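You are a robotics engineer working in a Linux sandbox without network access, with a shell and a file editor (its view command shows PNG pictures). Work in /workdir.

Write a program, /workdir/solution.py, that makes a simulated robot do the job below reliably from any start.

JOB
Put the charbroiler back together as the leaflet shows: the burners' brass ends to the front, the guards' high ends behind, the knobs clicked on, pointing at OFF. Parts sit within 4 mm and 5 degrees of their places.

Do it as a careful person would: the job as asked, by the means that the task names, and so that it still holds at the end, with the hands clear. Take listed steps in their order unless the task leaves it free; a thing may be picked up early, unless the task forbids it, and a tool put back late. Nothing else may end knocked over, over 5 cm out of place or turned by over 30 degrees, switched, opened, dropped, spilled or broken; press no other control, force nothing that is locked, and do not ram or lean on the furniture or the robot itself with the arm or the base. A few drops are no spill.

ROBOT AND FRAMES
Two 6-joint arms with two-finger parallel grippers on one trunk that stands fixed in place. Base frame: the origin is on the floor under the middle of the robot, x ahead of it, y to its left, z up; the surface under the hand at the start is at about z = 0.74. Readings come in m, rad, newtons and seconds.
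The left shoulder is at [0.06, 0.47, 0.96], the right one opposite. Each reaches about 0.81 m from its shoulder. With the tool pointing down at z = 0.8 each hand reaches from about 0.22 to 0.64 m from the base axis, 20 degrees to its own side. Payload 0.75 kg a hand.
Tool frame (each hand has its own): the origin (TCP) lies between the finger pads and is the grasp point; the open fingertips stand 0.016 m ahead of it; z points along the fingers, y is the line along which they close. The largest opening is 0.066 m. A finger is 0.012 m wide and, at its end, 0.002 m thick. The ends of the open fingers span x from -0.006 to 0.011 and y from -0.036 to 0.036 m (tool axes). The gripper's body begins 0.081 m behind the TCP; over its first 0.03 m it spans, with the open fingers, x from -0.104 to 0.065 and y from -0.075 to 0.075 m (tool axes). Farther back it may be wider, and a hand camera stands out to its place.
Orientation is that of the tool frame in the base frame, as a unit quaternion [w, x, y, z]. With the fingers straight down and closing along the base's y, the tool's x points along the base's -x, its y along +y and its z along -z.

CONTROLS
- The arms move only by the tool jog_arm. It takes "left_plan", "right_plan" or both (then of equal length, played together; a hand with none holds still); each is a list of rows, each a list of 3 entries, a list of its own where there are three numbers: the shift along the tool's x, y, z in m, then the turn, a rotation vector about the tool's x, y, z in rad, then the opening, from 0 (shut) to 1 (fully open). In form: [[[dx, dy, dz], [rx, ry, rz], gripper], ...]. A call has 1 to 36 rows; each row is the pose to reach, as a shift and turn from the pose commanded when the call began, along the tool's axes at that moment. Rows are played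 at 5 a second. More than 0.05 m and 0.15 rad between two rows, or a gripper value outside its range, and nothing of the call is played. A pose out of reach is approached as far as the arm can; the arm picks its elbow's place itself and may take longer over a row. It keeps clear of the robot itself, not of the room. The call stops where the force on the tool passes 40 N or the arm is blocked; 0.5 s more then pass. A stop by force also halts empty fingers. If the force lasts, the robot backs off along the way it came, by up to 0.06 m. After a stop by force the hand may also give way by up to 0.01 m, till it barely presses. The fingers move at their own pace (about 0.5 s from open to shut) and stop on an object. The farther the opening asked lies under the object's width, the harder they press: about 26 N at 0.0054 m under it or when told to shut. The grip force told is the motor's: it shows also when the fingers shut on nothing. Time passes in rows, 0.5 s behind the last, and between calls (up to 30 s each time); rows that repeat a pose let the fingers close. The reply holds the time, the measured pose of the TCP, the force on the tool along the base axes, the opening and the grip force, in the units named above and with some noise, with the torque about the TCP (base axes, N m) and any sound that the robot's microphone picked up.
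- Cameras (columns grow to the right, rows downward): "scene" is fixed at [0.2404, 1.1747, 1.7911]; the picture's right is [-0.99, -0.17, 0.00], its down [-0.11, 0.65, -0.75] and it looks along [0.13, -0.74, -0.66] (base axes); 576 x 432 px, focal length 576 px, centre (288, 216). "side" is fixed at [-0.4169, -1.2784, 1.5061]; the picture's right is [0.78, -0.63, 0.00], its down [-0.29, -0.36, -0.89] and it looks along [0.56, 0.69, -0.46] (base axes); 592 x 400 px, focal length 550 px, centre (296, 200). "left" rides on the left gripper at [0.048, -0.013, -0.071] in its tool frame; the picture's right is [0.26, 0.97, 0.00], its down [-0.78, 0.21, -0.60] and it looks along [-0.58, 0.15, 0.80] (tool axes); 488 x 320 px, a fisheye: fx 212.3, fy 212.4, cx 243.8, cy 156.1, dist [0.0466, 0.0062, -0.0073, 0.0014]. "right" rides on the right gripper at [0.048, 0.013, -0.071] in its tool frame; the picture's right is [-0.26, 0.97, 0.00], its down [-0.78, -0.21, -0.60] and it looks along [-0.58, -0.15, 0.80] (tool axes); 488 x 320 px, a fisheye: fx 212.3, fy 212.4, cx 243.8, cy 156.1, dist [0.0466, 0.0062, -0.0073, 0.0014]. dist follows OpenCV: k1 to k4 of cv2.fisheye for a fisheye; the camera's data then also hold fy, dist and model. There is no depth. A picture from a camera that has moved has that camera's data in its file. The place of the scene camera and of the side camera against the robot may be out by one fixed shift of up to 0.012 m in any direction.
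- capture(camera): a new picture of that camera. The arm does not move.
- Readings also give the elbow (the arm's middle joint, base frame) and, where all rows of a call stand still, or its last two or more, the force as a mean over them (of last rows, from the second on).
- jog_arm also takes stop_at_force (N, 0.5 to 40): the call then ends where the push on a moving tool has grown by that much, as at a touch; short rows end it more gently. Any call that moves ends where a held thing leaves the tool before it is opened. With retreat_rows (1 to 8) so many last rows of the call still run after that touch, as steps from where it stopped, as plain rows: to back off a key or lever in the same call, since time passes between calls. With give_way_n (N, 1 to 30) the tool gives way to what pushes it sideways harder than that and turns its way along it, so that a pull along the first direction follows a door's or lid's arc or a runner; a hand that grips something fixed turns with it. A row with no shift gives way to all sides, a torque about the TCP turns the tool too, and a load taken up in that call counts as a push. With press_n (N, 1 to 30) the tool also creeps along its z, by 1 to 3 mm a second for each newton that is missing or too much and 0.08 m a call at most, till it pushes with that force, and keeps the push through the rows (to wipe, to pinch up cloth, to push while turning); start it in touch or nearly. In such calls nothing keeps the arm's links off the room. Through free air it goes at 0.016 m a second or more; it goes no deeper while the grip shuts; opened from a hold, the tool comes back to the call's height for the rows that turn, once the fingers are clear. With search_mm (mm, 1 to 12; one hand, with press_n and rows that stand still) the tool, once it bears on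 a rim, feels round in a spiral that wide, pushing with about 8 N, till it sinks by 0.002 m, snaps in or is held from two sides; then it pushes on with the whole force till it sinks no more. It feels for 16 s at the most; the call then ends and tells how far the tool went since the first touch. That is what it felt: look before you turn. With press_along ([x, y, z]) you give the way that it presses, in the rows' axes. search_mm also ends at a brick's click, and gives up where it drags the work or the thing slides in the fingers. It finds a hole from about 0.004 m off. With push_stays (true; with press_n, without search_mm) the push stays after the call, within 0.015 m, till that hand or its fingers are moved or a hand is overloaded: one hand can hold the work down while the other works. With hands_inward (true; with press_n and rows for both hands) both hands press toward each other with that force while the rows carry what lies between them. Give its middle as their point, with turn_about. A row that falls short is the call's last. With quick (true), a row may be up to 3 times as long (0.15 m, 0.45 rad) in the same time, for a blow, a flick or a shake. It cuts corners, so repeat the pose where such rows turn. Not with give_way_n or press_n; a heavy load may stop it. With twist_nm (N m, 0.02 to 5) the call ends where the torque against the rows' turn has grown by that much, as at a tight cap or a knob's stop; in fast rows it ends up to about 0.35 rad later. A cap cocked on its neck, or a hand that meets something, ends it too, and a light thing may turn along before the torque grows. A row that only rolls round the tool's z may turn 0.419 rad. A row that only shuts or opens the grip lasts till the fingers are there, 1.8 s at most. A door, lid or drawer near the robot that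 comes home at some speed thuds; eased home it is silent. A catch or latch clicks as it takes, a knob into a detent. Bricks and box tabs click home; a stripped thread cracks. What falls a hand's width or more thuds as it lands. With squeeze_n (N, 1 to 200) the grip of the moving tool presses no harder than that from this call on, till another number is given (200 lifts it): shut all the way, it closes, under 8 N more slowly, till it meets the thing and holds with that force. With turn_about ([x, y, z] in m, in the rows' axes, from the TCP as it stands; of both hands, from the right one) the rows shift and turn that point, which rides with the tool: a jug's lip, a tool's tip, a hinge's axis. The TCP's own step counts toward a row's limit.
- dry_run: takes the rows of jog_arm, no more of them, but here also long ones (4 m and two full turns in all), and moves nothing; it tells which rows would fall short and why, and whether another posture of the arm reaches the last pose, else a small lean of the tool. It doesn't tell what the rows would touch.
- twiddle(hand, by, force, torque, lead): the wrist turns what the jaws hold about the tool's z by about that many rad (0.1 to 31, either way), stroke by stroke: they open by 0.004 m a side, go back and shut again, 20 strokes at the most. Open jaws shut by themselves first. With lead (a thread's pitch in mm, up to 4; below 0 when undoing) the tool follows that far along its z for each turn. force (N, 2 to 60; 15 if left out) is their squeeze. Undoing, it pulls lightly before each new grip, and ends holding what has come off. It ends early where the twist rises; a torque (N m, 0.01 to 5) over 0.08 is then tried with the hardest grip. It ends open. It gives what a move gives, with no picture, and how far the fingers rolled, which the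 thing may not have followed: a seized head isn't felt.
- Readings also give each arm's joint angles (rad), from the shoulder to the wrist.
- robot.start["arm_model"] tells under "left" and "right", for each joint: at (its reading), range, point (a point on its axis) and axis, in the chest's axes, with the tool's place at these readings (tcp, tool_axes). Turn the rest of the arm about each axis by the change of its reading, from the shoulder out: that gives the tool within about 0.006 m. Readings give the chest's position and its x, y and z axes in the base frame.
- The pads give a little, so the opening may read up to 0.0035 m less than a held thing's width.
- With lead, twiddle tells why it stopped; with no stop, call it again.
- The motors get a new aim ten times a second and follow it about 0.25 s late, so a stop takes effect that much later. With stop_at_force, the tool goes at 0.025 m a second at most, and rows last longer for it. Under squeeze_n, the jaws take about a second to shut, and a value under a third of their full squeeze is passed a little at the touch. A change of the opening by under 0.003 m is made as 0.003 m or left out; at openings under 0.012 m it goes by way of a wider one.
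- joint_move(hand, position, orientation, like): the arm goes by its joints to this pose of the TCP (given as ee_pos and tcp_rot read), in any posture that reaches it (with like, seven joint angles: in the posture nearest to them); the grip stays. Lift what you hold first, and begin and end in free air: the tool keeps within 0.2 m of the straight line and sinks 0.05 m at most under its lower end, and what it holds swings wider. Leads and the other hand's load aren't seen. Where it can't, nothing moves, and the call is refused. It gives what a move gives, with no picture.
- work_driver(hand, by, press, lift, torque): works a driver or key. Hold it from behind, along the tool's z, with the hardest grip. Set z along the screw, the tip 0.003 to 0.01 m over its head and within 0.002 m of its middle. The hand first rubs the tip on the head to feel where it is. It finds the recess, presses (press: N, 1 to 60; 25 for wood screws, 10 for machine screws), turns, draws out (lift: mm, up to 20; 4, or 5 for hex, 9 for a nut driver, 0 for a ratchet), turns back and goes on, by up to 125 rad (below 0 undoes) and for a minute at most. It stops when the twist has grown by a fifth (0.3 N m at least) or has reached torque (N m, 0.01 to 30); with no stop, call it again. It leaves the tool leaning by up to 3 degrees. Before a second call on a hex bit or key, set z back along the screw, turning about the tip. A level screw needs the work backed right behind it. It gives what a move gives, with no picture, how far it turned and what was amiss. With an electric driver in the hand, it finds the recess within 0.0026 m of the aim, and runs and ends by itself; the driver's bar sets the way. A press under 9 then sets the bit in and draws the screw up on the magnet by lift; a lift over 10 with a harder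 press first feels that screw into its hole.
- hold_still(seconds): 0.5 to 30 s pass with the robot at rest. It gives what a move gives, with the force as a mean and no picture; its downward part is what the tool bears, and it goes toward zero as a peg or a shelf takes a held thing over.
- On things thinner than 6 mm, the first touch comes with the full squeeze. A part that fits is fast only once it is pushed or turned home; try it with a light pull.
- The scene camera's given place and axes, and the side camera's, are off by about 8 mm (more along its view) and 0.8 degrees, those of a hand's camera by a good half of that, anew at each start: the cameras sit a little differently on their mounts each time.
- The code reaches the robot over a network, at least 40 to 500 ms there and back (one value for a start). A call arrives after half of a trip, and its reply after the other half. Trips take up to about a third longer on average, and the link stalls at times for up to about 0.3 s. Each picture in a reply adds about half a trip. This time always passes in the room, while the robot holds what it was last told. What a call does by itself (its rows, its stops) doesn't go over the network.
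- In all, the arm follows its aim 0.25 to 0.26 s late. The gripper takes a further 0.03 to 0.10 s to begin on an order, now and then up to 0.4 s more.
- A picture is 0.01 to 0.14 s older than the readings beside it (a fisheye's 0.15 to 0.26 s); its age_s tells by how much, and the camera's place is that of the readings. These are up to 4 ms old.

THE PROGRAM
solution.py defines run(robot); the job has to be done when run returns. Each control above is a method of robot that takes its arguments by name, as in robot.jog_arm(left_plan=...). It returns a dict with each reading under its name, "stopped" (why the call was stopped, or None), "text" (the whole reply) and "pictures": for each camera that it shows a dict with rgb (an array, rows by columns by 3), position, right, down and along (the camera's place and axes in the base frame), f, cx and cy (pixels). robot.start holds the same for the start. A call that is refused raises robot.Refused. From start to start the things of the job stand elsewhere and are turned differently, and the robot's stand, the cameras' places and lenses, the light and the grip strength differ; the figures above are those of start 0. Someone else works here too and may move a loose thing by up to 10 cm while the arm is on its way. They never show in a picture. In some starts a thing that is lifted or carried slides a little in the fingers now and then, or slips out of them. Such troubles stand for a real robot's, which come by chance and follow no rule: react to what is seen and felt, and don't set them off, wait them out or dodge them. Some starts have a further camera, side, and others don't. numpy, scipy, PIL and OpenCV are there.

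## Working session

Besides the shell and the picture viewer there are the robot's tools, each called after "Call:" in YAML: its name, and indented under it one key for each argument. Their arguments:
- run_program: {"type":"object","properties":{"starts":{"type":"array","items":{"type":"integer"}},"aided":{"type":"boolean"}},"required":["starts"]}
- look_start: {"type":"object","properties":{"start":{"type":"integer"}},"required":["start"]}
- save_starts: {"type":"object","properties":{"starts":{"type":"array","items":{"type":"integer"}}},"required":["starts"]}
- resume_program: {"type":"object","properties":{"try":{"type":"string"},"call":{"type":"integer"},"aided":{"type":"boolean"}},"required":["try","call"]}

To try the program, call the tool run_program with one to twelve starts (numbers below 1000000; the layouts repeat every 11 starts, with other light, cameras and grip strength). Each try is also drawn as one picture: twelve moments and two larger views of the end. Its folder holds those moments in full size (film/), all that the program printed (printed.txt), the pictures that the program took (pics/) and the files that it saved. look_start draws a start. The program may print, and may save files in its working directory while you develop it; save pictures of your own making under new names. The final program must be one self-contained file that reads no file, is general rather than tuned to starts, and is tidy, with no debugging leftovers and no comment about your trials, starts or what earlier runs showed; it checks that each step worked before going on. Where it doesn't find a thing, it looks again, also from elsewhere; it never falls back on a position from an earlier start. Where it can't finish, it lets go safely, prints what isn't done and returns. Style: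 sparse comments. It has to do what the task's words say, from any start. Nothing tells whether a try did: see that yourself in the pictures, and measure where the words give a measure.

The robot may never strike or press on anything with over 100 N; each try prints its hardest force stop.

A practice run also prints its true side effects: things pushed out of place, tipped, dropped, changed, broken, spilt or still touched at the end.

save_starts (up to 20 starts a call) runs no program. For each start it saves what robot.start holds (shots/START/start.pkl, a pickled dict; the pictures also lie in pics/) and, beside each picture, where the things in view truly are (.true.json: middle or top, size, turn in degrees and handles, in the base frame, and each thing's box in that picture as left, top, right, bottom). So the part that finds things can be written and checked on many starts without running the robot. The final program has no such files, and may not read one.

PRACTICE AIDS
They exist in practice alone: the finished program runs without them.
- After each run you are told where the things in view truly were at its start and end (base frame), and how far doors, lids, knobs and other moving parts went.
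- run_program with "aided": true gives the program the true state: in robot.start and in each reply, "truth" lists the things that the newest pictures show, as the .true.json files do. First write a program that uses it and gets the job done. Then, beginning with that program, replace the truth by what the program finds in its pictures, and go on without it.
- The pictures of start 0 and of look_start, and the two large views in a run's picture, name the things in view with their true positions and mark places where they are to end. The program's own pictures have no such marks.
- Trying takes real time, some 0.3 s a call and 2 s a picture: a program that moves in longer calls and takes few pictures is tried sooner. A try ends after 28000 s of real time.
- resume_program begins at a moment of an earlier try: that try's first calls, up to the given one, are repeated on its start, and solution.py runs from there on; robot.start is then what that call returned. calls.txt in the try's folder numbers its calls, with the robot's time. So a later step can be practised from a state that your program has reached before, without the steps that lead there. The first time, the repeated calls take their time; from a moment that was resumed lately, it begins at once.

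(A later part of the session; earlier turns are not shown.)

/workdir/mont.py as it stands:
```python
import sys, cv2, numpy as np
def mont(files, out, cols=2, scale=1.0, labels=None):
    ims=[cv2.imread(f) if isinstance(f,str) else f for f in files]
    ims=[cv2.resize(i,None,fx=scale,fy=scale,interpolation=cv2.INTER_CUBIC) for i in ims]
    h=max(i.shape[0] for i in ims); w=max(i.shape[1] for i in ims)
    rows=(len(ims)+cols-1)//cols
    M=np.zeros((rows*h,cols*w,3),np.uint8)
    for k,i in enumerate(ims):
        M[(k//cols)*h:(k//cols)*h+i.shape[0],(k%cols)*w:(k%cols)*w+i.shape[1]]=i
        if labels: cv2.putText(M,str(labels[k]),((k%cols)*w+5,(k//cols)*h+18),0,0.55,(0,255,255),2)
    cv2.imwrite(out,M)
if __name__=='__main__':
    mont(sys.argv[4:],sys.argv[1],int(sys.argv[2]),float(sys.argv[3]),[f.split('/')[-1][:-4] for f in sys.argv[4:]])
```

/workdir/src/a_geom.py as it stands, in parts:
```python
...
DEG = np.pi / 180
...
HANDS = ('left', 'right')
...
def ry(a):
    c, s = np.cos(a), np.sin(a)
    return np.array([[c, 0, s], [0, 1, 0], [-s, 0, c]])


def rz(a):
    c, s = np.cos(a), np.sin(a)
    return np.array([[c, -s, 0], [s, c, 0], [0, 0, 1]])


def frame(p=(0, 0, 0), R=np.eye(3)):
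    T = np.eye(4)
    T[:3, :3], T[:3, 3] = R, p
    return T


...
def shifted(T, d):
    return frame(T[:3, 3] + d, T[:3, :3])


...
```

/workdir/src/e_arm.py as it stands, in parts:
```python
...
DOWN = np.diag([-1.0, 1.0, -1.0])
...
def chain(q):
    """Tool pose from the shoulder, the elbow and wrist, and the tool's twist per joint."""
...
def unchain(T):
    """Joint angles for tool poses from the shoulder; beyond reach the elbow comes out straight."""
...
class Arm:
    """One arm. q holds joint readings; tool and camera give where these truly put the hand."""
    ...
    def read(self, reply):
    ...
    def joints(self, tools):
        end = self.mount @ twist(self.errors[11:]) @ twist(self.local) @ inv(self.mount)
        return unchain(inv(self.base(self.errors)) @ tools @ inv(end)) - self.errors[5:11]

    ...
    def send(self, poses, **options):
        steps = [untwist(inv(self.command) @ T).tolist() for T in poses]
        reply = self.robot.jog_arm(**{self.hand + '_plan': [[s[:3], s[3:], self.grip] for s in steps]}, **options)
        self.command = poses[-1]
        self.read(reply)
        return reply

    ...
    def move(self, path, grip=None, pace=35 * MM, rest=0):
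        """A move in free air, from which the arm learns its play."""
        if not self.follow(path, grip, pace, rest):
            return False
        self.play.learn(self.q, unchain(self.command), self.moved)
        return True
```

```bash
cd /workdir && cat src/e_arm.py dev/e4.py off.py build.sh
```

```text
# ---------------------------------------------------------------- the arms

UPPER_ARM, ELBOW_SET, FOREARM, HAND = 0.3059, 0.196, 0.3, 0.1997
LOWEST = np.array([-2.0, -1.2, ELBOW_SET + 0.26, -2.9, 0.3, -2.95])
HIGHEST = np.array([2.0, 1.17, 2.9, 2.9, 2.13, 2.95])
DOWN = np.diag([-1.0, 1.0, -1.0])
CAMERA_MOUNT = {'left': frame((0.048, -0.0128, -0.071), rot((-0.5433, -0.4199, 1.2654))),
                'right': frame((0.048, 0.0128, -0.0702), rot((-0.4481, -0.5832, 1.7606)))}


def chain(q):
    """Tool pose from the shoulder, the elbow and wrist, and the tool's twist per joint."""
    turned = rz(q[0])
    fore = turned @ ry(q[1] + q[2])
    rolled = fore @ rz(q[3])
    R = rolled @ ry(q[4]) @ rz(q[5])
    elbow = turned @ ry(q[1] + ELBOW_SET)[:, 2] * UPPER_ARM
    wrist = elbow + fore[:, 2] * FOREARM
    axes = np.array([(0, 0, 1), turned[:, 1], turned[:, 1], fore[:, 2], rolled[:, 1], R[:, 2]])
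    return frame(wrist + R[:, 2] * HAND, R), np.array([elbow, wrist]), axes


def jacobian(q):
    T, (elbow, wrist), axes = chain(q)
    levers = T[:3, 3] - np.array([0 * elbow, 0 * elbow, elbow, wrist, wrist, wrist])
    return np.c_[np.cross(axes, levers) @ T[:3, :3], axes @ T[:3, :3]].T


def unchain(T):
    """Joint angles for tool poses from the shoulder; beyond reach the elbow comes out straight."""
    x, y, z = np.moveaxis(T[..., :3, 3] - T[..., :3, 2] * HAND, -1, 0)
    pan, r = np.arctan2(y, x), np.hypot(x, y)
    bend = np.arccos(np.clip((r * r + z * z - UPPER_ARM ** 2 - FOREARM ** 2) / (2 * UPPER_ARM * FOREARM), -1, 1))
    lift = np.arctan2(r, z) - np.arctan2(FOREARM * np.sin(bend), UPPER_ARM + FOREARM * np.cos(bend))
    c, s, cf, sf = np.cos(pan), np.sin(pan), np.cos(lift + bend), np.sin(lift + bend)
    rows = np.array([[c * cf, s * cf, -sf], [-s, c, 0 * c], [c * sf, s * sf, cf]])
    W = np.moveaxis(rows, (0, 1), (-2, -1)) @ T[..., :3, :3]
    return np.stack([pan, lift - ELBOW_SET, bend + ELBOW_SET, np.arctan2(W[..., 1, 2], W[..., 0, 2]),
                     np.arccos(np.clip(W[..., 2, 2], -1, 1)), np.arctan2(W[..., 2, 1], -W[..., 2, 0])], -1)


def allowed(q):
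    return ((q > LOWEST) & (q < HIGHEST)).all(-1)


class Play:
    """How far the joints rest from their command: sag, and friction against the last motion."""

    def __init__(self):
        self.values = 1e-3 * np.array([[0, 0, 3, 0], [9, 33, 21, 20], [2, 0, 9, 0],
                                       [0, 0, 3.5, 0], [2, 0, 4.5, 0], [0, 0, 5, 0]])
        doubt = 1e-3 * np.array([[5, 8, 1.5, 2], [8, 15, 5, 8], [8, 20, 3, 4], [6, 8, 2, 2], [6, 8, 2, 2], [6, 5, 2, 2]])
        self.cov = np.array([np.diag(d ** 2) for d in doubt])
        self.side = np.zeros(6)

    @staticmethod
    def terms(q, side):
        far = UPPER_ARM * np.sin(q[1] + ELBOW_SET) + FOREARM * np.sin(q[1] + q[2]) - 0.45
        return np.c_[np.ones(6), np.full(6, far), -side, -side * far]

    def command(self, q, side):
        return q - (self.terms(q, side) * self.values).sum(1)

    def unsettle(self, amount):
        self.cov[:, 0, 0] += np.square(amount)

    def learn(self, q, command, moved):
        h = self.terms(q, self.side)
        gain = np.einsum('jab,jb->ja', self.cov, h) * (moved & (np.abs(self.side) == 1))[:, None]
        total = (gain * h).sum(1) + 1.3e-3 ** 2
        self.values += gain * ((q - command - (h * self.values).sum(1)) / total)[:, None]
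        self.cov -= gain[:, :, None] * gain[:, None] / total[:, None, None]


class Arm:
    """One arm. q holds joint readings; tool and camera give where these truly put the hand."""
    DOUBT = np.r_[20 * MM, 20 * MM, 5 * MM, np.array([0.4, 0.4, 2, 0.8, 0.8, 2.5, 2.5, 2.5]) * DEG,
                  np.full(3, 1.2 * MM), np.full(3, 0.2 * DEG)]
    SCATTER = spread(0.6, 0.17)

    def __init__(self, robot, hand):
        self.robot, self.hand = robot, hand
        self.side = 1 if hand == 'left' else -1
        self.shoulder = np.array([0.06, 0.47 * self.side, 0.96])
        self.mount, self.mount_cov = CAMERA_MOUNT[hand], spread((3, 3, 5.5), 0.35)
        self.errors, self.cov, self.sights = np.zeros(17), np.diag(self.DOUBT ** 2), []
        self.local = np.zeros(6)
        self.play = Play()
        self.part, self.grip = None, 1.0
        self.read(robot.start)
        self.command = frame(self.reading[:3, 3] + (0, 0, 2 * MM), DOWN)
        if norm(untwist(inv(self.reading) @ self.command)[3:]) > 2 * DEG:
            self.command = self.reading

    def read(self, reply):
        value = lambda name: np.array(reply[f'{self.hand}_{name}'], float)
        turn = Rotation.from_quat(np.roll(value('tcp_rot'), -1)).as_matrix()
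        self.reading = frame(value('ee_pos') - self.shoulder, turn)
        q = value('joint angles')[[0, 1, 3, 4, 5, 6]] * (-self.side, 1, 1, -self.side, 1, -self.side)
        J, miss = jacobian(q)[:3], (inv(chain(q)[0]) @ self.reading)[:3, 3]
        self.q = q + J.T @ np.linalg.solve(J @ J.T + 0.1 * np.eye(3), miss)
        self.opening, self.force = float(value('gripper_width')), value('wrist_force')

    # where the hand truly is

    def base(self, errors):
        return frame(self.shoulder + errors[:3], rot((errors[3], errors[4], 0)))

    def modelled(self, q, errors):
        return self.base(errors) @ chain(q + errors[5:11])[0] @ self.mount @ twist(errors[11:])

    def slopes(self, q, errors):
        camera = self.modelled(q, errors)
        from_base = adjoint(inv(camera) @ self.base(errors))[:, :5]
        return np.c_[from_base, adjoint(inv(self.mount)) @ jacobian(q + errors[5:11]), np.eye(6)]

    def camera(self, q=None):
        return self.modelled(self.q if q is None else q, self.errors) @ twist(self.local)

    def tool(self, q=None):
        return self.camera(q) @ inv(self.mount)

    def joints(self, tools):
        end = self.mount @ twist(self.errors[11:]) @ twist(self.local) @ inv(self.mount)
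        return unchain(inv(self.base(self.errors)) @ tools @ inv(end)) - self.errors[5:11]

    def links(self, q):
        """Elbow and wrist."""
        return carry(self.base(self.errors), chain(q + self.errors[5:11])[1])

    def camera_cov(self):
        H = self.slopes(self.q, self.errors)
        return H @ self.cov @ H.T + self.SCATTER

    def calibrate(self, camera, info):
        """Takes in where a picture of the body has shown the camera to be."""
        noise = np.linalg.inv(info + np.linalg.inv(spread(100, 30)))
        self.sights.append((self.q, camera, np.linalg.inv(noise + self.SCATTER)))
        for _ in range(3):
            H, g = np.diag(self.DOUBT ** -2), -self.errors / self.DOUBT ** 2
            for q, seen, weight in self.sights:
                miss, J = untwist(inv(self.modelled(q, self.errors)) @ seen), self.slopes(q, self.errors)
                trust = 1 / (1 + miss @ weight @ miss / 25)
                H, g = H + trust * J.T @ weight @ J, g + trust * J.T @ weight @ miss
            self.cov = np.linalg.inv(H)
            self.errors = self.errors + self.cov @ g
        self.local = 0.85 * self.SCATTER @ weight @ miss

    # moving

    def follow(self, path, grip=None, pace=35 * MM, rest=0, **options):
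        """Takes the joints through the given angles; False if the arm was stopped on the way."""
        self.grip = self.grip if grip is None else float(np.clip(grip, 0, 1))
        commands, q, side = [], self.q, self.play.side
        moved, travel = np.zeros(6, bool), 0.0
        for goal in path:
            step = goal - q
            turned = np.clip(side + step / 1e-3, -1, 1)
            if pace < 20 * MM and np.abs(turned - side)[:3].max() > 1:
                commands.append(self.play.command(q, turned))
            parts = int(np.ceil(self.stride(q, goal) / pace - 0.1)) or 1
            commands += [self.play.command(q + step * k / parts, turned) for k in range(1, parts + 1)]
            q, side, moved, travel = goal, turned, moved | (np.abs(step) > 1.5e-3), travel + norm(step)
        rows, last = [], unchain(self.command)
        for command in commands:
            command[2] = max(command[2], ELBOW_SET + 0.13)
            parts = int(self.stride(last, command) / (45 * MM)) + 1
            rows += [chain(last + (command - last) * k / parts)[0] for k in range(1, parts + 1)]
            last = command
        rows += [rows[-1] if rows else self.command] * rest
        self.play.side = side
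        self.play.unsettle(np.array([1, 1.5, 1.5, 1, 1, 1]) * (1.5e-3 + 3e-3 * min(travel, 2)) * moved)
        self.local = self.local * np.exp(-travel ** 2)
        while rows:
            reply, rows = self.send(rows[:36], **options), rows[36:]
            if reply['stopped'] or 'out of reach' in reply['text']:
                self.command, self.play.side = self.reading, np.zeros(6)
                self.play.unsettle(np.array([5, 15, 10, 5, 5, 5]) * 1e-3)
                return False
        self.moved = moved
        return True

    def send(self, poses, **options):
        steps = [untwist(inv(self.command) @ T).tolist() for T in poses]
        reply = self.robot.jog_arm(**{self.hand + '_plan': [[s[:3], s[3:], self.grip] for s in steps]}, **options)
        self.command = poses[-1]
        self.read(reply)
        return reply

    @staticmethod
    def stride(a, b):
        """Length of a move, with turns counted as the way of a point 0.31 m out."""
        step = np.abs(b - a)
        shift = max(norm((jacobian(q) @ (b - a))[:3]) for q in (a, (a + b) / 2, b))
        turn = max(norm((jacobian(q) @ (b - a))[3:]) for q in (a, (a + b) / 2, b))
        return max(shift, 0.31 * turn, 0.2 * step.max())

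    def move(self, path, grip=None, pace=35 * MM, rest=0):
        """A move in free air, from which the arm learns its play."""
        if not self.follow(path, grip, pace, rest):
            return False
        self.play.learn(self.q, unchain(self.command), self.moved)
        return True


import pickle
np.set_printoptions(precision=1, suppress=True, linewidth=200)
def pose(arm, x, y, z, yaw, pitch):
    return frame((x, y * arm.side, z), rz(yaw * DEG * arm.side) @ ry(-pitch * DEG) @ DOWN)
VIEWS = [(.36, .16, 1.08, -65, 10), (.27, .33, 1.06, 0, 0), (.44, .30, 1.06, -15, 5), (.60, .36, 1.06, -10, 22), (.48, .58, 1.06, 10, 10), (.30, .58, 1.06, 0, 0)]
def run(robot):
    log = []; arms = [Arm(robot, h) for h in HANDS]
    for a in arms: log.append((a.hand, a.q, robot.start['pictures'][a.hand]))
    for a in arms:
        for v in VIEWS:
            q = a.joints(pose(a, *v)); ok = a.move([q], rest=1); e0 = (a.q - q) * 1e3
            if v in VIEWS[1:4:2]:
                for k in range(2):
                    a.move([q], pace=8 * MM); print('   again', (a.q - q) * 1e3, untwist(inv(a.tool(q)) @ a.tool())[:3] * 1e3)
            print(a.hand, allowed(q), ok, e0)
            log.append((a.hand, a.q, robot.capture(camera=a.hand)['pictures'][a.hand]))
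    log.append(('scene', None, robot.capture(camera='scene')['pictures']['scene']))
    pickle.dump(({k: v for k, v in robot.start.items()}, log), open('log.pkl', 'wb'))
    print(arms[0].play.values.T * 1e3, arms[1].play.values.T * 1e3)
import pickle, time, json, glob
for f in sorted(glob.glob('/workdir/src/*.py')): exec(compile(open(f).read(),f,'exec'))
from mont import mont
np.set_printoptions(precision=3, suppress=True, linewidth=170)
def draw(pic,items,s=2,gamma=.6):
    im=cv2.resize((255*(pic.rgb[...,::-1]/255)**gamma).astype(np.uint8),None,fx=s,fy=s,interpolation=cv2.INTER_CUBIC)
    for e,hit in items:
        for k,uv in enumerate(e.uv):
            h=1 if hit is None else hit[k]
            cv2.circle(im,tuple(np.rint(((uv+.5)*s-.5)*8).astype(int)),6,(0,255,0) if h>.4 else (0,0,255),-1,cv2.LINE_AA,3)
    return im
def darkmask(pic,hand):
    poly=np.array([[0,320],[0,205],[50,200],[171,122],[186,144],[164,320],[0,320],[408,320],[315,112],[315,84],[488,108],[488,320]])
    if hand=='left': poly=poly*[-1,1]+[487,0]+[-0,10]
    m=np.zeros_like(pic.free); cv2.fillPoly(m,[poly.astype(np.int32)],1); return cv2.dilate(m,np.ones((9,9),np.uint8))
KNAME={'tube burner':'burner','flame radiant':'radiant','cast iron grate':'grate','splash guard':'guard','grease trough':'trough','gas knob':'knob'}
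def tpose(t):
    k=KNAME[t['name']]; return k,flat(t['centre'][0],t['centre'][1],(t['yaw']+(0 if k=='trough' else 90))*DEG,t['foot_top_z'][0])
def truth(n):
    seen={}
    for f in glob.glob('/workdir/shots/%d/pics/*.true.json'%n):
        for t in json.load(open(f))['things']: seen[tuple(t['centre'])]=t
    return [tpose(t) for t in seen.values() if t['name'] in KNAME]
def views(run):
    st,log=pickle.load(open('/workdir/runs/%s/log.pkl'%run,'rb')); last=st; out=[]
    for e in log:
        if e[0]=='go': last=e[4]
        elif e[1] in HANDS: out.append((e[1],e[4]['pictures'][e[1]],last))
    return out
#!/bin/bash
# usage: build.sh [extra files appended for experiments]
cd /workdir; cat src/*.py "$@" > solution.py; python -c "import ast;ast.parse(open('solution.py').read())"; wc -l solution.py
```

```bash
cd /workdir && cat mont.py zoom.py fba.py dev/finger_p.py; ls runs runs/008_start1 runs/008_start1/pics; cat runs/008_start1/printed.txt; cat shots/1/pics/*scene*.true.json | head -60
```

```text
import sys, cv2, numpy as np
def mont(files, out, cols=2, scale=1.0, labels=None):
    ims=[cv2.imread(f) if isinstance(f,str) else f for f in files]
    ims=[cv2.resize(i,None,fx=scale,fy=scale,interpolation=cv2.INTER_CUBIC) for i in ims]
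    h=max(i.shape[0] for i in ims); w=max(i.shape[1] for i in ims)
    rows=(len(ims)+cols-1)//cols
    M=np.zeros((rows*h,cols*w,3),np.uint8)
    for k,i in enumerate(ims):
        M[(k//cols)*h:(k//cols)*h+i.shape[0],(k%cols)*w:(k%cols)*w+i.shape[1]]=i
        if labels: cv2.putText(M,str(labels[k]),((k%cols)*w+5,(k//cols)*h+18),0,0.55,(0,255,255),2)
    cv2.imwrite(out,M)
if __name__=='__main__':
    mont(sys.argv[4:],sys.argv[1],int(sys.argv[2]),float(sys.argv[3]),[f.split('/')[-1][:-4] for f in sys.argv[4:]])
import cv2,numpy as np
from mont import mont
def z(f,x0,y0,x1,y1,s=5,lo=None,hi=None,grid=True):
    im=cv2.imread(f)[y0:y1,x0:x1].astype(float)
    l,h=np.percentile(im,[0.5,97]); l=l if lo is None else lo; h=h if hi is None else hi
    im=(np.clip((im-l)/(h-l),0,1)**0.8*255).astype(np.uint8)
    im=cv2.resize(im,None,fx=s,fy=s,interpolation=cv2.INTER_CUBIC)
    if grid:
        for x in range((x0//20+1)*20,x1,20): cv2.putText(im,str(x),(int((x-x0+.5)*s)-12,22),0,.4,(0,255,0),1); cv2.line(im,(int((x-x0+.5)*s),0),(int((x-x0+.5)*s),8),(0,255,0))
        for y in range((y0//20+1)*20,y1,20): cv2.putText(im,str(y),(10,int((y-y0+.5)*s)+4),0,.4,(0,255,0),1); cv2.line(im,(0,int((y-y0+.5)*s)),(8,int((y-y0+.5)*s)),(0,255,0))
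    return im
exec(open('off.py').read()); exec(open('dev/finger_p.py').read())
import sys,os
def q2R(q): return Rotation.from_quat([q[1],q[2],q[3],q[0]]).as_matrix()
def toolpose(r,h): return frame(r[h+'_ee_pos'],q2R(r[h+'_tcp_rot']))
items=[]; NOM={}
for n in range(60):
    st=pickle.load(open('shots/%d/start.pkl'%n,'rb'))
    for h in HANDS:
        p=Picture(st['pictures'][h]); items.append(((n,h),p,st[h+'_gripper_width']*1e3)); NOM.setdefault(h,[]).append(inv(toolpose(st,h))@p.pose)
for h in HANDS:
    M=np.array(NOM[h]); print(h,M[:,:3,3].mean(0)*1e3,M[:,:3,3].std(0)*1e3,M[:,:3,:3].std(0).max()); NOM[h]=frame(M[:,:3,3].mean(0),Rotation.from_matrix(M[:,:3,:3]).mean().as_matrix()); print(NOM[h][:3,:3].T.round(5).tolist())
V=views('005_start0')
for i,(h,d,r) in enumerate(V):
    if 19<=i<25 or i%4==0: items.append(((0,h),Picture(d),r[h+'_gripper_width']*1e3))
keys=sorted({k for k,_,_ in items}); dim=dict(FD); names=list(dim); nd=len(names)
mount={k:NOM[k[1]] for k in keys}; PR=np.linalg.inv(spread((2.5,2.5,5),.5))
if len(sys.argv)>2: dim,mount=pickle.load(open('fba.pkl','rb')); dim={**FD,**dim}
corn=lambda d,w:np.vstack([v for v,_ in fingers(d,w)])*MM
for it in range(int(sys.argv[1])):
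    window=[4,3,2.5,2,1.5,1.][min(it+(3 if len(sys.argv)>2 else 0),5)]
    S={}; dC=np.array([(corn({**dim,n:dim[n]+.01},60)-corn(dim,60))/.01 for n in names])
    N=nd+6*len(keys); H=np.zeros((N,N)); g=np.zeros(N); ES=[]; tot=[0,0]
    for k,pic,w in items:
        w=round(w,1)
        if w not in S: S[w]=Shape(fingers(dim,w),step=.5*MM)
    for k,pic,w in items:
        s=S[round(w,1)]
        if it in(0,2) and len(sys.argv)<3 and w>60:
            A=adjoint(mount[k]); mount[k]=inv(Fit(pic,s,inv(NOM[k[1]]),A@spread((3,3,6),.7)@A.T,backlit=True).pose)
        T=inv(mount[k]); e=Edges(pic,s,T,(),True); off,clear=e.match(window); clear=clear*e.rim; wt=e.weights(off,clear,window); i=e.index
        dP=dC[:,s.ends[0][i]]*(1-s.share[i])[:,None]+dC[:,s.ends[1][i]]*s.share[i][:,None]
        J=np.c_[np.einsum('dnk,nk->nd',dP,e.J[:,:3]),-e.J@adjoint(inv(T))]
        ix=np.r_[np.arange(nd),nd+6*keys.index(k)+np.arange(6)]
        H[np.ix_(ix,ix)]+=J.T@(J*wt[:,None])*(1 if w>60 else 5); g[ix]+=J.T@(wt*off)*(1 if w>60 else 5)
        hit=clear*np.exp(-.5*(off/.8)**2); ES.append((e,hit)); tot[0]+=hit.sum(); tot[1]+=e.rim.sum()
    for j,n in enumerate(names): H[j,j]+=1/3**2; g[j]+=(FD[n]-dim[n])/3**2
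    for c,k in enumerate(keys):
        j=nd+6*c; H[j:j+6,j:j+6]+=PR; g[j:j+6]+=PR@untwist(inv(mount[k])@NOM[k[1]])
    C=np.linalg.inv(H); x=C@g
    for j,n in enumerate(names): dim[n]+=x[j]
    for c,k in enumerate(keys): mount[k]=mount[k]@twist(x[nd+6*c:][:6])
    print(it,'support %.3f'%(tot[0]/tot[1]),'max dim step %.2f'%abs(x[:nd]).max(),flush=True)
print(' '.join('%s=%.1f(%.1f)'%(n,dim[n],C[j,j]**.5) for j,n in enumerate(names)))
E=np.array([untwist(inv(NOM[k[1]])@mount[k])*[1e3,1e3,1e3,57,57,57] for k in keys]); print(E[:2],E[::2].mean(0),E[1::2].mean(0),E.std(0),abs(E).max(0))
pickle.dump((dim,mount),open('fba.pkl','wb'))
mont([draw(items[i][1],[ES[i]],1.6) for i in (2,5,8,125,126,127,128,130,133)],'view/a.png',3)
FD=dict(zt=12.,xt1=9.,xt0=-.3,yt=.4,tt=1.,xk=19.5,zk=-42.,yk=6.,tk=22.,xf=-21.,zf=-61.,yf=7.5,tf=28.,cx=21.,cz=-56.,cr=9.,cy0=7.,cy1=29.,bx0=-15.,bx1=25.,by0=7.,by1=29.,bz=-81.)
def finger(d):
    g=type('D',(),d)
    tip=[(x,y,g.zt) for x in (g.xt0,g.xt1) for y in (g.yt,g.yt+g.tt)]
    yin=lambda z:g.yt+(g.yf-g.yt)*(g.zt-z)/(g.zt-g.zf)
    xfr=lambda z:g.xt0+(g.xf-g.xt0)*(g.zt-z)/(g.zt-g.zf)
    mid=[(x,y,g.zk) for x in (xfr(g.zk),g.xk) for y in (yin(g.zk),g.tk)]
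    low=[(x,y,g.zf) for x in (g.xf,g.xk) for y in (g.yf,g.tf)]
    return [np.array(tip+mid+low),prism(1,g.cy0,g.cy1,circle(g.cx,g.cz,g.cr,24)),box(g.bx0,g.bx1,g.by0,g.by1,g.bz,g.zf)]
def fingers(d,w):
    return [((v+(0,w/2,0))*(1,s,1),'iron') for s in (-1,1) for v in finger(d)]
runs:
002_start1
003_start0
004_start0
005_start0
008_start1

runs/008_start1:
calls.txt
film
film.png
log.pkl
pics
printed.txt
solution.py

runs/008_start1/pics:
000_left.json
000_left.png
000_right.json
000_right.png
000_scene.json
000_scene.png
000_side.json
000_side.png
002_left.json
002_left.png
007_left.json
007_left.png
009_left.json
009_left.png
014_left.json
014_left.png
016_left.json
016_left.png
019_left.json
019_left.png
021_right.json
021_right.png
026_right.json
026_right.png
028_right.json
028_right.png
033_right.json
033_right.png
035_right.json
035_right.png
038_right.json
038_right.png
039_scene.json
039_scene.png
left True True [  5.1   2.9 -11.2  -4.6  13.6   7.6]
   again [-3.8 10.4  3.  -1.8  1.5 -4. ] [ 0.6 -1.2  3.5]
   again [-2.4 -3.3 -8.1 -2.3 -0.8  5. ] [-0.6 -1.7 -3.3]
left True True [ 7.3 -5.7 -2.7  2.2  6.1  7. ]
left True True [-3.1  1.5  9.5 -4.2 -3.9 -7.1]
   again [  2.4  10.3 -13.3  -5.1   2.3   3.4] [-2.   0.2  1.8]
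   again [ 2.2 -7.9  9.5 -3.2 -3.3 -3.6] [ 1.1  0.6 -1.6]
left True True [ -6.6  21.2 -24.1   1.9   7.7  -3.6]
left True True [ 3.7 -2.7  5.5 -5.5  2.3  4.3]
left True True [ 13.    3.4   4.3   2.8 -11.3  15.2]
right True True [-2.1  5.8  5.2 -2.4 -0.8 -7.6]
   again [-2.9  8.4 -1.  -2.9  3.5 -2. ] [-1.  -0.9  1.8]
   again [-2.2  1.5  0.5  2.8  3.1 -2. ] [ 0.5 -0.3  0.5]
right True True [-0.1 -7.4 -0.9  2.9 -0.6  5. ]
right True True [-4.   0.1 -8.   4.2 -1.8 -3.9]
   again [ 2.1  1.4  9.6  1.6 -2.8  1.6] [2.3 1.4 3.5]
   again [ 0.7  0.5  4.3  2.8  3.9 -0.4] [2.  0.9 1.5]
right True True [ -1.1   8.2 -13.   -0.2  13.2  -1.4]
right True True [-1.6  1.4 -0.3  7.5 -9.9 -1.3]
right True True [ 3.8 -2.1  3.8 -3.  -9.3  5.8]
[[ 16.1  31.  -18.  -10.3  15.1  20.2]
 [-11.9  49.6 -16.   -1.    3.7  -6.3]
 [  2.4  18.2   9.4   1.9   4.4   3.2]
 [  1.1  28.4   4.4  -0.   -0.3   0.3]] [[ -5.7  21.9  -1.7   8.8  -3.7  -6.4]
 [ -2.8  37.4 -12.5   0.7  10.3  -1.9]
 [  3.3  15.7   6.3   2.4   4.8   3.3]
 [ -0.3  23.6  -1.1  -0.1  -0.8  -0. ]]
{"time_s": 0.0, "things": [{"name": "tube burner", "centre": [0.245, 0.263, 0.752], "size": [0.024, 0.2, 0.024], "yaw": 27.0, "tilt": 0, "foot_top_z": [0.74, 0.764], "box": [326, 276, 340, 345]}, {"name": "flame radiant", "centre": [0.474, 0.268, 0.753], "size": [0.052, 0.222, 0.027], "yaw": -2.0, "tilt": 0, "foot_top_z": [0.74, 0.767], "box": [233, 240, 294, 305]}, {"name": "tube burner", "centre": [0.343, 0.282, 0.752], "size": [0.024, 0.2, 0.024], "yaw": -4.0, "tilt": 0, "foot_top_z": [0.74, 0.764], "box": [274, 269, 324, 327]}, {"name": "flame radiant", "centre": [0.598, 0.252, 0.753], "size": [0.052, 0.222, 0.027], "yaw": -4.0, "tilt": 0, "foot_top_z": [0.74, 0.767], "box": [202, 219, 264, 279]}, {"name": "tube burner", "centre": [0.412, 0.251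, 0.752], "size": [0.024, 0.2, 0.024], "yaw": -1.0, "tilt": 0, "foot_top_z": [0.74, 0.764], "box": [262, 249, 308, 306]}, {"name": "flame radiant", "centre": [0.678, 0.281, 0.753], "size": [0.052, 0.222, 0.027], "yaw": 0.0, "tilt": 0, "foot_top_z": [0.74, 0.767], "box": [176, 213, 236, 274]}, {"name": "cast iron grate", "centre": [0.263, -0.386, 0.752], "size": [0.058, 0.244, 0.024], "yaw": 16.0, "tilt": 0, "foot_top_z": [0.74, 0.764], "box": [412, 133, 440, 191]}, {"name": "cast iron grate", "centre": [0.374, -0.42, 0.752], "size": [0.058, 0.244, 0.024], "yaw": -1.0, "tilt": 0, "foot_top_z": [0.74, 0.764], "box": [378, 118, 424, 167]}, {"name": "cast iron grate", "centre": [0.467, -0.388, 0.752], "size": [0.058, 0.244, 0.024], "yaw": 8.0, "tilt": 0, "foot_top_z": [0.74, 0.764], "box": [367, 111, 392, 141]}, {"name": "cast iron grate", "centre": [0.573, -0.45, 0.752], "size": [0.058, 0.244, 0.024], "yaw": 4.0, "tilt": 0, "foot_top_z": [0.74, 0.764], "box": [345, 91, 376, 119]}, {"name": "cast iron grate", "centre": [0.698, -0.442, 0.752], "size": [0.058, 0.244, 0.024], "yaw": 14.0, "tilt": 0, "foot_top_z": [0.74, 0.764], "box": [314, 79, 341, 118]}, {"name": "splash guard", "centre": [0.441, 0.417, 0.781], "size": [0.024, 0.267, 0.082], "yaw": -91.0, "tilt": 0, "foot_top_z": [0.74, 0.822], "box": [202, 279, 285, 347]}, {"name": "splash guard", "centre": [0.367, 0.533, 0.781], "size": [0.024, 0.267, 0.082], "yaw": -92.0, "tilt": 0, "foot_top_z": [0.74, 0.822], "box": [196, 325, 284, 400]}, {"name": "grease trough", "centre": [0.625, -0.686, 0.76], "size": [0.2, 0.044, 0.04], "yaw": -145.0, "tilt": 0, "foot_top_z": [0.74, 0.78], "box": [347, 65, 401, 81]}, {"name": "gas knob", "centre": [0.267, -0.552, 0.755], "size": [0.037, 0.037, 0.031], "yaw": -175.0, "tilt": 0, "foot_top_z":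 [0.74, 0.771], "box": [439, 124, 450, 137]}, {"name": "gas knob", "centre": [0.35, -0.628, 0.755], "size": [0.037, 0.037, 0.031], "yaw": -92.0, "tilt": 0, "foot_top_z": [0.74, 0.771], "box": [427, 103, 438, 116]}]}
```

View /workdir/start0/pics/000_scene.png

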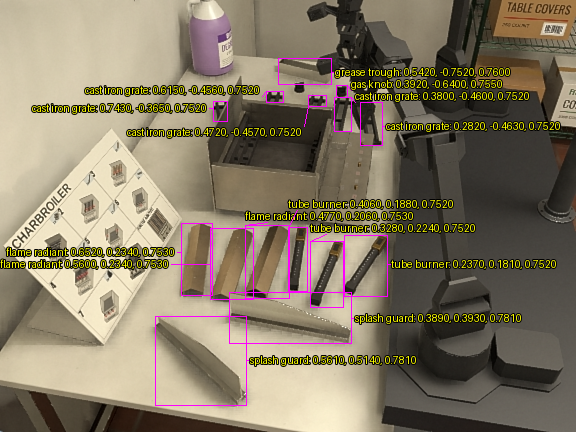

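```bash
cd /workdir && python mont.py view/a.png 4 1.0 runs/008_start1/pics/0{02,07,09,14,16,19}_left.png runs/008_start1/pics/0{21,26,28,33,35,38}_right.png && cat runs/008_start1/calls.txt | head -50
```

```text
1 3.0 s jog_arm
2 3.1 s capture
3 6.1 s jog_arm
4 7.1 s jog_arm
5 8.1 s jog_arm
6 8.2 s capture
7 10.0 s jog_arm
8 10.0 s capture
9 11.8 s jog_arm
10 12.8 s jog_arm
11 13.8 s jog_arm
12 13.9 s capture
13 16.4 s jog_arm
14 16.5 s capture
15 18.6 s jog_arm
16 18.6 s capture
17 21.7 s jog_arm
18 21.7 s capture
19 24.8 s jog_arm
20 25.8 s jog_arm
21 26.7 s jog_arm
22 26.8 s capture
23 28.6 s jog_arm
24 28.7 s capture
25 30.5 s jog_arm
26 31.5 s jog_arm
27 32.6 s jog_arm
28 32.7 s capture
29 35.1 s jog_arm
30 35.2 s capture
31 37.3 s jog_arm
32 37.4 s capture
33 37.5 s capture
```

View /workdir/view/a.png

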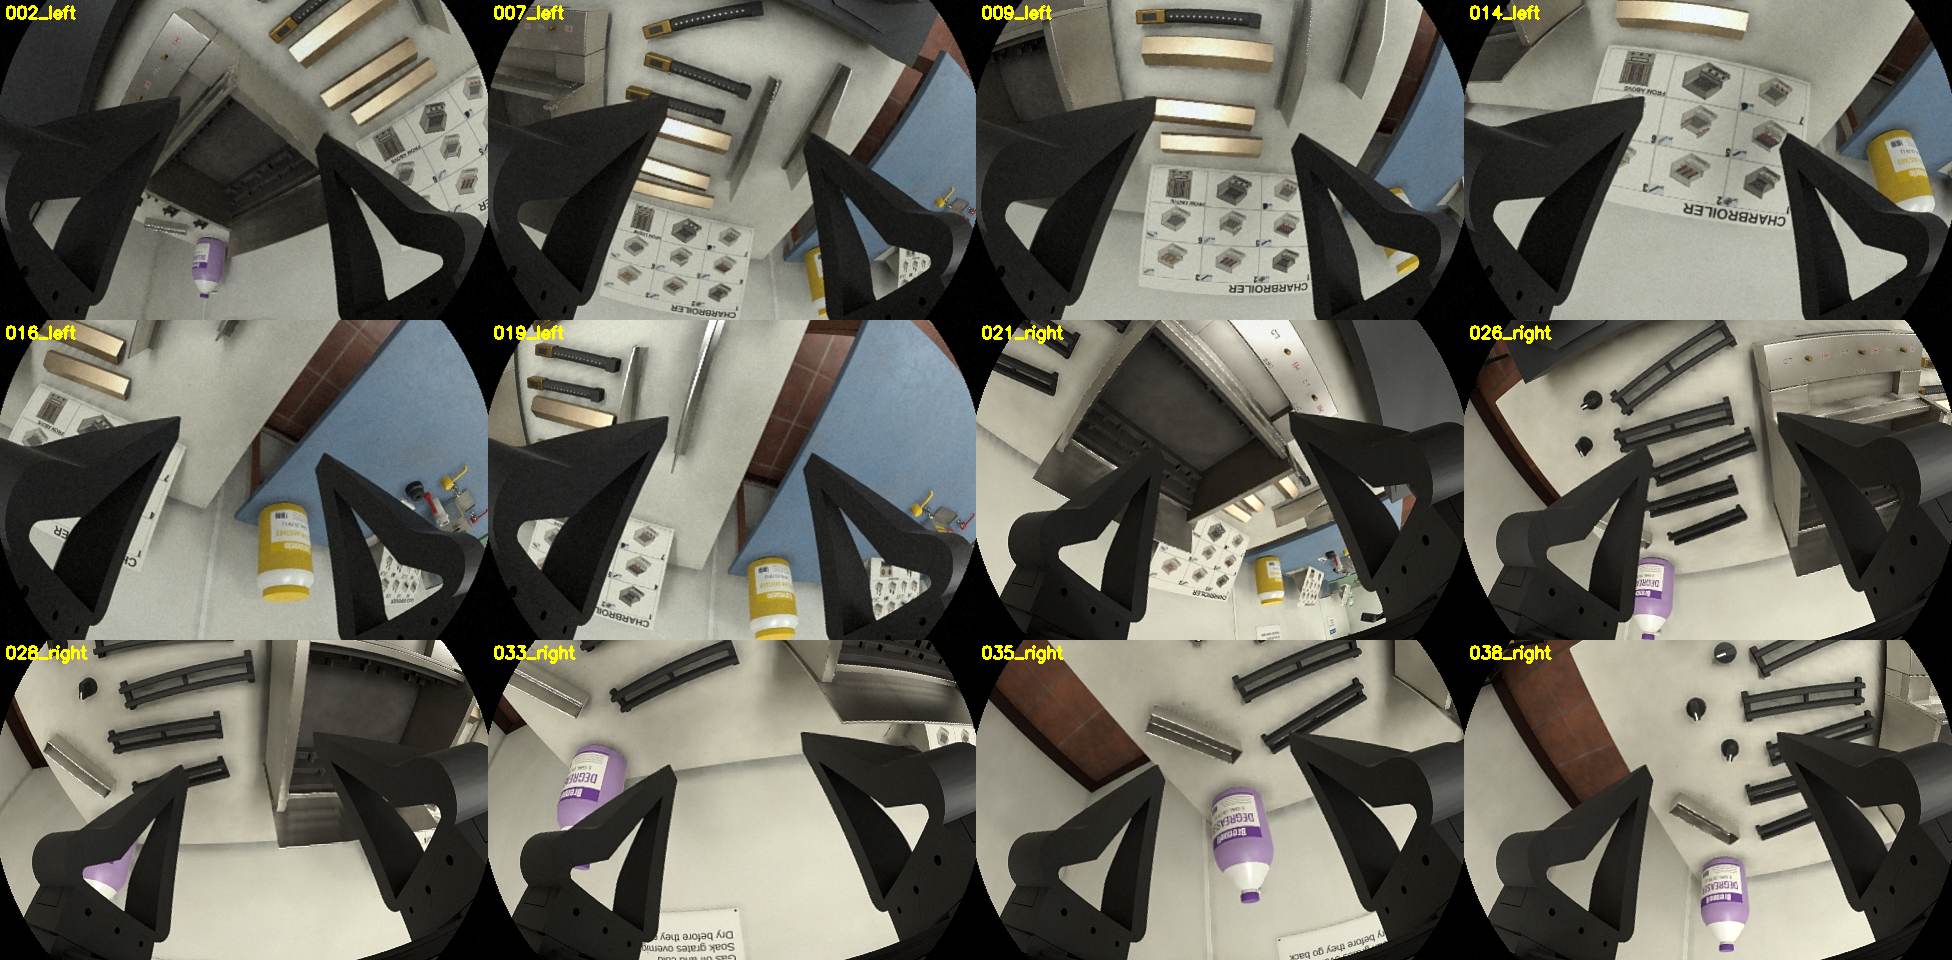

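```bash
cd /workdir && cat lag.py; cat dev/xlib.py; cat dev/e3.py; tail -70 runs/005_start0/printed.txt | cut -c1-200
```

```text
exec(open('dev/xlib.py').read()); exec(open('dev/xkin.py').read())
import sys
from mont import mont
def chain(h,q):
    B=rz(q[0]); F=B@ry(q[1]+q[2]); G=F@rz(q[3]); R=G@ry(q[4])@rz(q[5])
    s=SH[h]; e=s+B@ry(q[1]+A1)[:,2]*L1; w=e+F[:,2]*L2
    return w+R[:,2]*L3,R,np.array([s,s,e,w,w,w]),np.array([[0,0,1],B[:,1],B[:,1],F[:,2],G[:,1],R[:,2]])
def grav(h,q):
    p,R,P,A=chain(h,q); ms=[(1.5,(P[0]+P[2])/2,2),(1.0,(P[2]+P[3])/2,3),(.9,p-R[:,2]*.13,6)]
    return np.array([sum(m*A[j]@np.cross(c-P[j],[0,0,-9.81]) for m,c,n in ms if j<n) for j in range(6)])
ims=[]
for run,h in (('004_start0','right'),('005_start0','right'),('005_start0','left')):
    st,log=pickle.load(open('runs/%s/log.pkl'%run,'rb')); qp=q6(h,st[h+'_joint angles']); rows=[]
    for e in log:
        if e[0]=='go' and e[1]==h:
            if 'out of reach' in e[4]['text'] or e[4]['stopped']: print('break',len(rows)); break
            q=q6(h,e[4][h+'_joint angles']); c=ik(h,e[2],e[3])
            if c is not None: rows.append((q-c,q-qp,grav(h,q),q))
            qp=q
    E,D,G,Q=map(np.array,zip(*rows))
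    for j in range(6):
        im=np.full((260,300,3),255,np.uint8); x=G[:,j] if j in(1,2,3,4) else Q[:,j]; lo,hi=x.min(),x.max()
        for v in range(-40,61,10): cv2.line(im,(0,150-int(v*2.5)),(300,150-int(v*2.5)),(200,200,200) if v else (0,0,0))
        for e,d,xx in zip(E[:,j],D[:,j],x):
            cv2.circle(im,(int(10+280*(xx-lo)/(hi-lo)),int(150-e*2500)),2 if abs(d)<.06 else 3,(0,0,255) if d>.004 else (255,0,0) if d<-.004 else (0,160,0),-1)
        cv2.putText(im,'%s q%d x %.2f..%.2f'%(h,j,lo,hi),(3,255),0,.45,(0,0,0)); ims.append(im)
mont(ims,'view/a.png',6)
import numpy as np, pickle, cv2, time
from scipy.spatial.transform import Rotation as Rot
np.set_printoptions(precision=4, suppress=True, linewidth=160)
DOWN = np.diag([-1., 1., -1.])
def q2R(q): return Rot.from_quat([q[1], q[2], q[3], q[0]]).as_matrix()
def R2q(R):
    q = Rot.from_matrix(R).as_quat(); return [float(q[3]), float(q[0]), float(q[1]), float(q[2])]
def rv(v): return Rot.from_rotvec(v).as_matrix()
def Rz(a): return rv([0, 0, np.radians(a)])
def Ry(a): return rv([0, np.radians(a), 0])
def Rx(a): return rv([np.radians(a), 0, 0])
def down(yaw=0, pitch=0): return Rz(yaw) @ Ry(-pitch) @ DOWN
class X:
    def __init__(s, robot):
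        s.r = robot; s.last = robot.start; s.log = []
        s.cmd = {h: (np.array(robot.start[h+'_ee_pos']), q2R(robot.start[h+'_tcp_rot'])) for h in ('left', 'right')}
        s.g = {'left': 1., 'right': 1.}
    def pose(s, h): return np.array(s.last[h+'_ee_pos']), q2R(s.last[h+'_tcp_rot'])
    def go(s, h, p=None, R=None, g=None, step=0.04, rstep=0.12, hold=0, **kw):
        p0, R0 = s.cmd[h]
        p = p0 if p is None else np.array(p, float); R = R0 if R is None else R
        if g is not None: s.g[h] = g
        d = R0.T @ (p-p0); w = Rot.from_matrix(R0.T @ R).as_rotvec()
        n = max(1, int(np.ceil(max(np.linalg.norm(d)/step, np.linalg.norm(w)/rstep))))
        rows = [[list(map(float, d*k/n)), list(map(float, w*k/n)), s.g[h]] for k in list(range(1, n+1))+[n]*hold]
        s.last = s.r.jog_arm(**{h+'_plan': rows}, **kw)
        s.cmd[h] = (p, R)
        pm, Rm = s.pose(h)
        if s.last["stopped"] or "out of reach" in s.last["text"]: print(h, 't=%.1f' % s.last['time_s'], 'cmd', p, 'err mm', (pm-p)*1e3, 'deg', np.degrees(Rot.from_matrix(Rm @ R.T).as_rotvec()), 'F', s.last[h+'_wrist_force'], 'w', s.last[h+'_gripper_width'], s.last['stopped'], list(s.last.get('pictures', {})))
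        s.log.append(('go', h, p, R, s.last))
        return s.last
    def cap(s, c, tag=''):
        r = s.r.capture(camera=c); s.log.append(('cap', c, tag, None, r)); return r
    def save(s): pickle.dump((s.r.start, s.log), open('log.pkl', 'wb'))

def run(robot):
    x = X(robot)
    x.go('left', [0.3, 0.3, 1.08], down(0, 0))
    x.go('right', [0.46, -0.17, 1.02], down(0, 0), hold=2)
    q0 = ik('right', *x.cmd['right']); s = np.array([1,1,-1,1,1,1.]); rec = []
    for k in list(range(1,7))+list(range(5,-9,-1))+list(range(-7,1))+[6,-6,3,-3,0,10,0,-10,0]:
        q = q0+s*k*0.005; r = x.go('right', *fk('right', q), hold=0)
        print('stair', k, (q6('right', r['right_joint angles'])-q)*1e3*s, r['right_wrist_force'])
    r = robot.hold_still(seconds=5); print('still', (q6('right', r['right_joint angles'])-q)*1e3*s)
    tour(x,'right',[(p,down(a,b),1.) for p,a,b in [([0.3561, -0.4549, 0.8859], 0, 0), ([0.3888, -0.5632, 0.7919], 0, 0), ([0.3888, -0.4632, 0.7919], 0, 0), ([0.3832, -0.5512, 0.7919], 90, 0), ([0.4715, -0.5884, 0.8037], 90, 30), ([0.3818, -0.4492, 0.8483], -90, 0), ([0.4357, -0.394, 0.8765], 150, 0), ([0.4008, -0.6432, 0.7969], 0, 0), ([0.3952, -0.6312, 0.7969], 90, 0), ([0.3943, -0.6649, 0.8002], 90, 35), ([0.3888, -0.6488, 0.7969], -90, 0), ([0.3832, -0.6432, 0.7969], -140, 0), ([0.336, -0.6885, 0.7969], -45, 0), ([0.3352, -0.6812, 0.7977], 45, 10), ([0.5046, -0.7486, 0.8723], 0, 10), ([0.4575, -0.7288, 0.8101], -16, 20), ([0.5442, -0.7448, 0.8489], -100, 0), ([0.4954, -0.746, 0.8489], 60, 0), ([0.5386, -0.7111, 0.8374], -60, 25)]], 0.98)
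    x.go('right', x.cmd['right'][0]+[-.1,.1,.1]); goj(x,'right',[0.4,-0.55,1.0],down(0,-20))
    for g in (1,.75,.5,.3,.15,0.):
        x.go('right', g=g, hold=4); x.cap('right')
    tour(x,'left',[(p,down(a,b),1.) for p,a,b in [([0.3107, 0.2206, 0.8671], 0, 0), ([0.3238, 0.1532, 0.7919], 0, 0), ([0.3455, 0.3023, 0.8013], 0, 0), ([0.3299, 0.2043, 0.8295], -90, 0), ([0.3215, 0.1686, 0.8078], -90, 20), ([0.3385, 0.2923, 0.8107], 90, 0), ([0.3334, 0.2027, 0.8671], 90, 0), ([0.3338, 0.218, 0.8295], 150, 0), ([0.5427, 0.2306, 0.8671], 0, 0), ([0.5226, 0.3266, 0.8623], 0, 10), ([0.5346, 0.3974, 0.8618], -70, 20), ([0.5299, 0.3043, 0.8295], -90, 0), ([0.5358, 0.2128, 0.8174], -40, 15), ([0.5193, 0.3212, 0.8192], 90, -10), ([0.3856, 0.4103, 0.8971], -90, 0), ([0.3941, 0.3691, 0.9159], 90, 0), ([0.3009, 0.3925, 0.8589], 90, 0), ([0.4782, 0.4413, 0.8645], -90, 25), ([0.2991, 0.4444, 0.8474], -90, 25), ([0.2725, 0.3991, 0.8589], 0, 0), ([0.3827, 0.3896, 0.8971], 0, 0), ([0.507, 0.3871, 0.8589], 150, 0), ([0.4147, 0.6041, 0.8545], -30, 25), ([0.5324, 0.4758, 0.8886], 50, 15), ([0.485, 0.5065, 0.9298], 0, 15)]], 0.98)
    goj(x,'left',[0.3,0.12,1.10],down(-90,55)); x.go('right',g=1)
    for yaw in (0,45,90,135):
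        goj(x,'right',[0.3,-0.12,1.1],down(yaw,0)); x.go('right',hold=2); x.cap('left')
    x.go('right',g=0,hold=4); x.cap('left')
    x.save()
stair 1 [-2.5011 -5.9064 -3.6099 -3.      4.7038 -4.5011] [-13.4, -10.7, -7.0]
stair 2 [ -2.5011 -10.9064  -6.6099   0.      -0.2962  -5.5011] [-9.1, -7.4, -3.0]
stair 3 [-2.5011 -6.9064 -6.6099 -3.      1.7038 -5.5011] [-12.4, -10.2, -5.6]
stair 4 [-0.5011 -8.9064 -5.6099 -4.     -0.2962 -3.5011] [-9.6, -7.3, -3.4]
stair 5 [-3.5011 -8.9064 -7.6099 -4.     -1.2962 -5.5011] [-12.3, -10.5, -6.1]
stair 6 [-1.5011 -7.9064 -5.6099 -7.     -1.2962 -3.5011] [-12.7, -10.8, -6.0]
stair 5 [ 1.4989 -1.9064  4.3901 -2.      7.7038  1.4989] [-13.1, -9.8, -6.7]
stair 4 [ 1.4989  3.0936  9.3901  3.     12.7038  1.4989] [-2.0, -1.2, 0.7]
stair 3 [ 2.4989  8.0936 14.3901  4.     10.7038  2.4989] [2.0, 2.3, 3.0]
stair 2 [ 2.4989 13.0936 16.3901  6.      9.7038  2.4989] [8.4, 6.9, 4.9]
stair 1 [ 0.4989 18.0936 19.3901  9.     14.7038  0.4989] [7.2, 5.7, 3.7]
stair 0 [ 0.4989 23.0936 17.3901  7.     12.7038  0.4989] [8.2, 6.4, 3.3]
stair -1 [ 0.4989 28.0936 22.3901  7.     17.7038  0.4989] [1.6, 2.2, 0.0]
stair -2 [ 3.4989 32.0936 20.3901  1.     16.7038  3.4989] [10.0, 8.1, 2.1]
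stair -3 [ 1.4989 37.0936 20.3901  5.     14.7038  3.4989] [13.1, 10.1, 4.7]
stair -4 [ 3.4989 38.0936 16.3901  4.     10.7038  4.4989] [14.9, 10.4, 5.3]
stair -5 [ 2.4989 40.0936 16.3901  4.     10.7038  4.4989] [14.2, 10.9, 5.1]
stair -6 [ 0.4989 39.0936 14.3901  6.      8.7038  2.4989] [14.4, 9.7, 5.0]
stair -7 [ 0.4989 37.0936 14.3901  7.      9.7038  4.4989] [14.5, 11.0, 5.1]
stair -8 [ 0.4989 39.0936 15.3901  9.      9.7038  3.4989] [15.6, 10.7, 5.7]
stair -7 [-2.5011 32.0936  7.3901  2.      2.7038 -1.5011] [5.6, 2.6, -1.4]
stair -6 [-2.5011 25.0936  3.3901 -3.      2.7038 -0.5011] [-0.2, -0.2, -4.0]
stair -5 [-5.5011 20.0936  5.3901  4.      8.7038 -4.5011] [-5.7, -4.8, -5.8]
stair -4 [-2.5011 15.0936  2.3901  1.      6.7038 -3.5011] [-7.5, -6.0, -5.7]
stair -3 [-1.5011 10.0936  2.3901 -2.      7.7038 -1.5011] [-9.1, -6.3, -5.9]
stair -2 [-1.5011  5.0936  1.3901 -4.      5.7038 -3.5011] [-10.0, -6.4, -6.3]
stair -1 [-1.5011  0.0936 -1.6099 -4.      2.7038 -3.5011] [-7.7, -6.1, -4.1]
stair 0 [-4.5011 -2.9064  0.3901  2.      4.7038 -4.5011] [-12.3, -8.7, -5.5]
stair 6 [-3.5011 -6.9064 -2.6099 -2.      3.7038 -6.5011] [-12.2, -9.8, -5.9]
stair -6 [ 2.4989 43.0936 23.3901  6.     18.7038  6.4989] [13.4, 9.1, 4.1]
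stair 3 [-0.5011 -3.9064 -6.6099 -8.      3.7038 -5.5011] [-10.5, -8.3, -5.3]
stair -3 [ 1.4989 26.0936 20.3901  5.     19.7038  5.4989] [6.7, 5.8, 3.4]
stair 0 [-4.5011 11.0936  5.3901  2.      4.7038 -9.5011] [-1.7, -1.5, -1.3]
stair 10 [-2.5011 -7.9064 -4.6099 -6.      3.7038 -4.5011] [-12.7, -10.0, -6.1]
stair 0 [ 2.4989 41.0936 17.3901  5.     11.7038  2.4989] [15.4, 11.3, 4.4]
stair -10 [ 1.4989 44.0936 23.3901  6.     15.7038  3.4989] [14.4, 9.7, 4.9]
stair 0 [-4.5011 -5.9064 -1.6099 -2.      0.7038 -9.5011] [-13.4, -9.8, -6.2]
still [-2.5011 -2.9064  1.3901  0.      2.7038 -8.5011]
```

```bash
cd /workdir && cat > dev/e5.py <<'E'


import pickle
np.set_printoptions(precision=1, suppress=True, linewidth=200)
def pose(arm, x, y, z, yaw, pitch):
    return frame((x, y * arm.side, z), rz(yaw * DEG * arm.side) @ ry(-pitch * DEG) @ DOWN)
def run(robot):
    log = []; L, a = [Arm(robot, h) for h in HANDS]
    L.move([L.joints(pose(L, .3, .4, 1.06, 0, 0))])
    q = a.joints(pose(a, .50, .15, 1.04, 0, 25)); a.move([q], rest=1)
    def rec(tag, r): log.append((tag, unchain(a.command), a.q, a.reading, {k: v for k, v in r.items() if k.startswith('right') or k == 'time_s'}))
    def to(tag, cs):
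        rec(tag, a.send([chain(c)[0] for c in cs]))
    for k in range(8):
        r = robot.hold_still(seconds=0.5 if k < 6 else 5); a.read(r); rec('still', r)
    c = unchain(a.command)
    for k in range(8): to('zero', [c])
    s = np.array([1, 1, -1, 1, 1, 1.])
    c = c + s * 0.06; to('big', [c])
    for k in range(16): c = c + s * 1e-3; to('one', [c])
    for k in range(24): c = c - s * 3e-3; to('back', [c])
    for k in range(6): c = c - s * 20e-3; to('twenty', [c])
    for k in range(6): to('slow', [c + s * 4e-3 * j for j in (1, 2, 3, 4, 5, 5, 5)]); c = c + s * 20e-3
    for k in range(6):
        h = np.array([8, 35, 16, 8, 10, 10]) * 1e-3 * s
        c = c + s * 4e-3 * (-1) ** (k // 3)
        to('dither', [c + h * f for f in (1, 1, -.85, -.85, .7, .7, -.55, -.55, .4, .4, -.2, -.2, 0)])
    for k in range(3):
        T = pose(a, .48 + .01 * k, .16, 1.03 - .02 * k, 0, 25)
        r = robot.joint_move(hand='right', position=T[:3, 3].tolist(), orientation=np.roll(Rotation.from_matrix(T[:3, :3]).as_quat(), 1).tolist())
        a.read(r); a.command = shifted(T, -a.shoulder); rec('joint', r)
        to('after', [unchain(a.command)])
    print(r['text'])
    pickle.dump(log, open('log.pkl', 'wb'))
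E
./build.sh dev/e5.py
```

```text
825 solution.py
```

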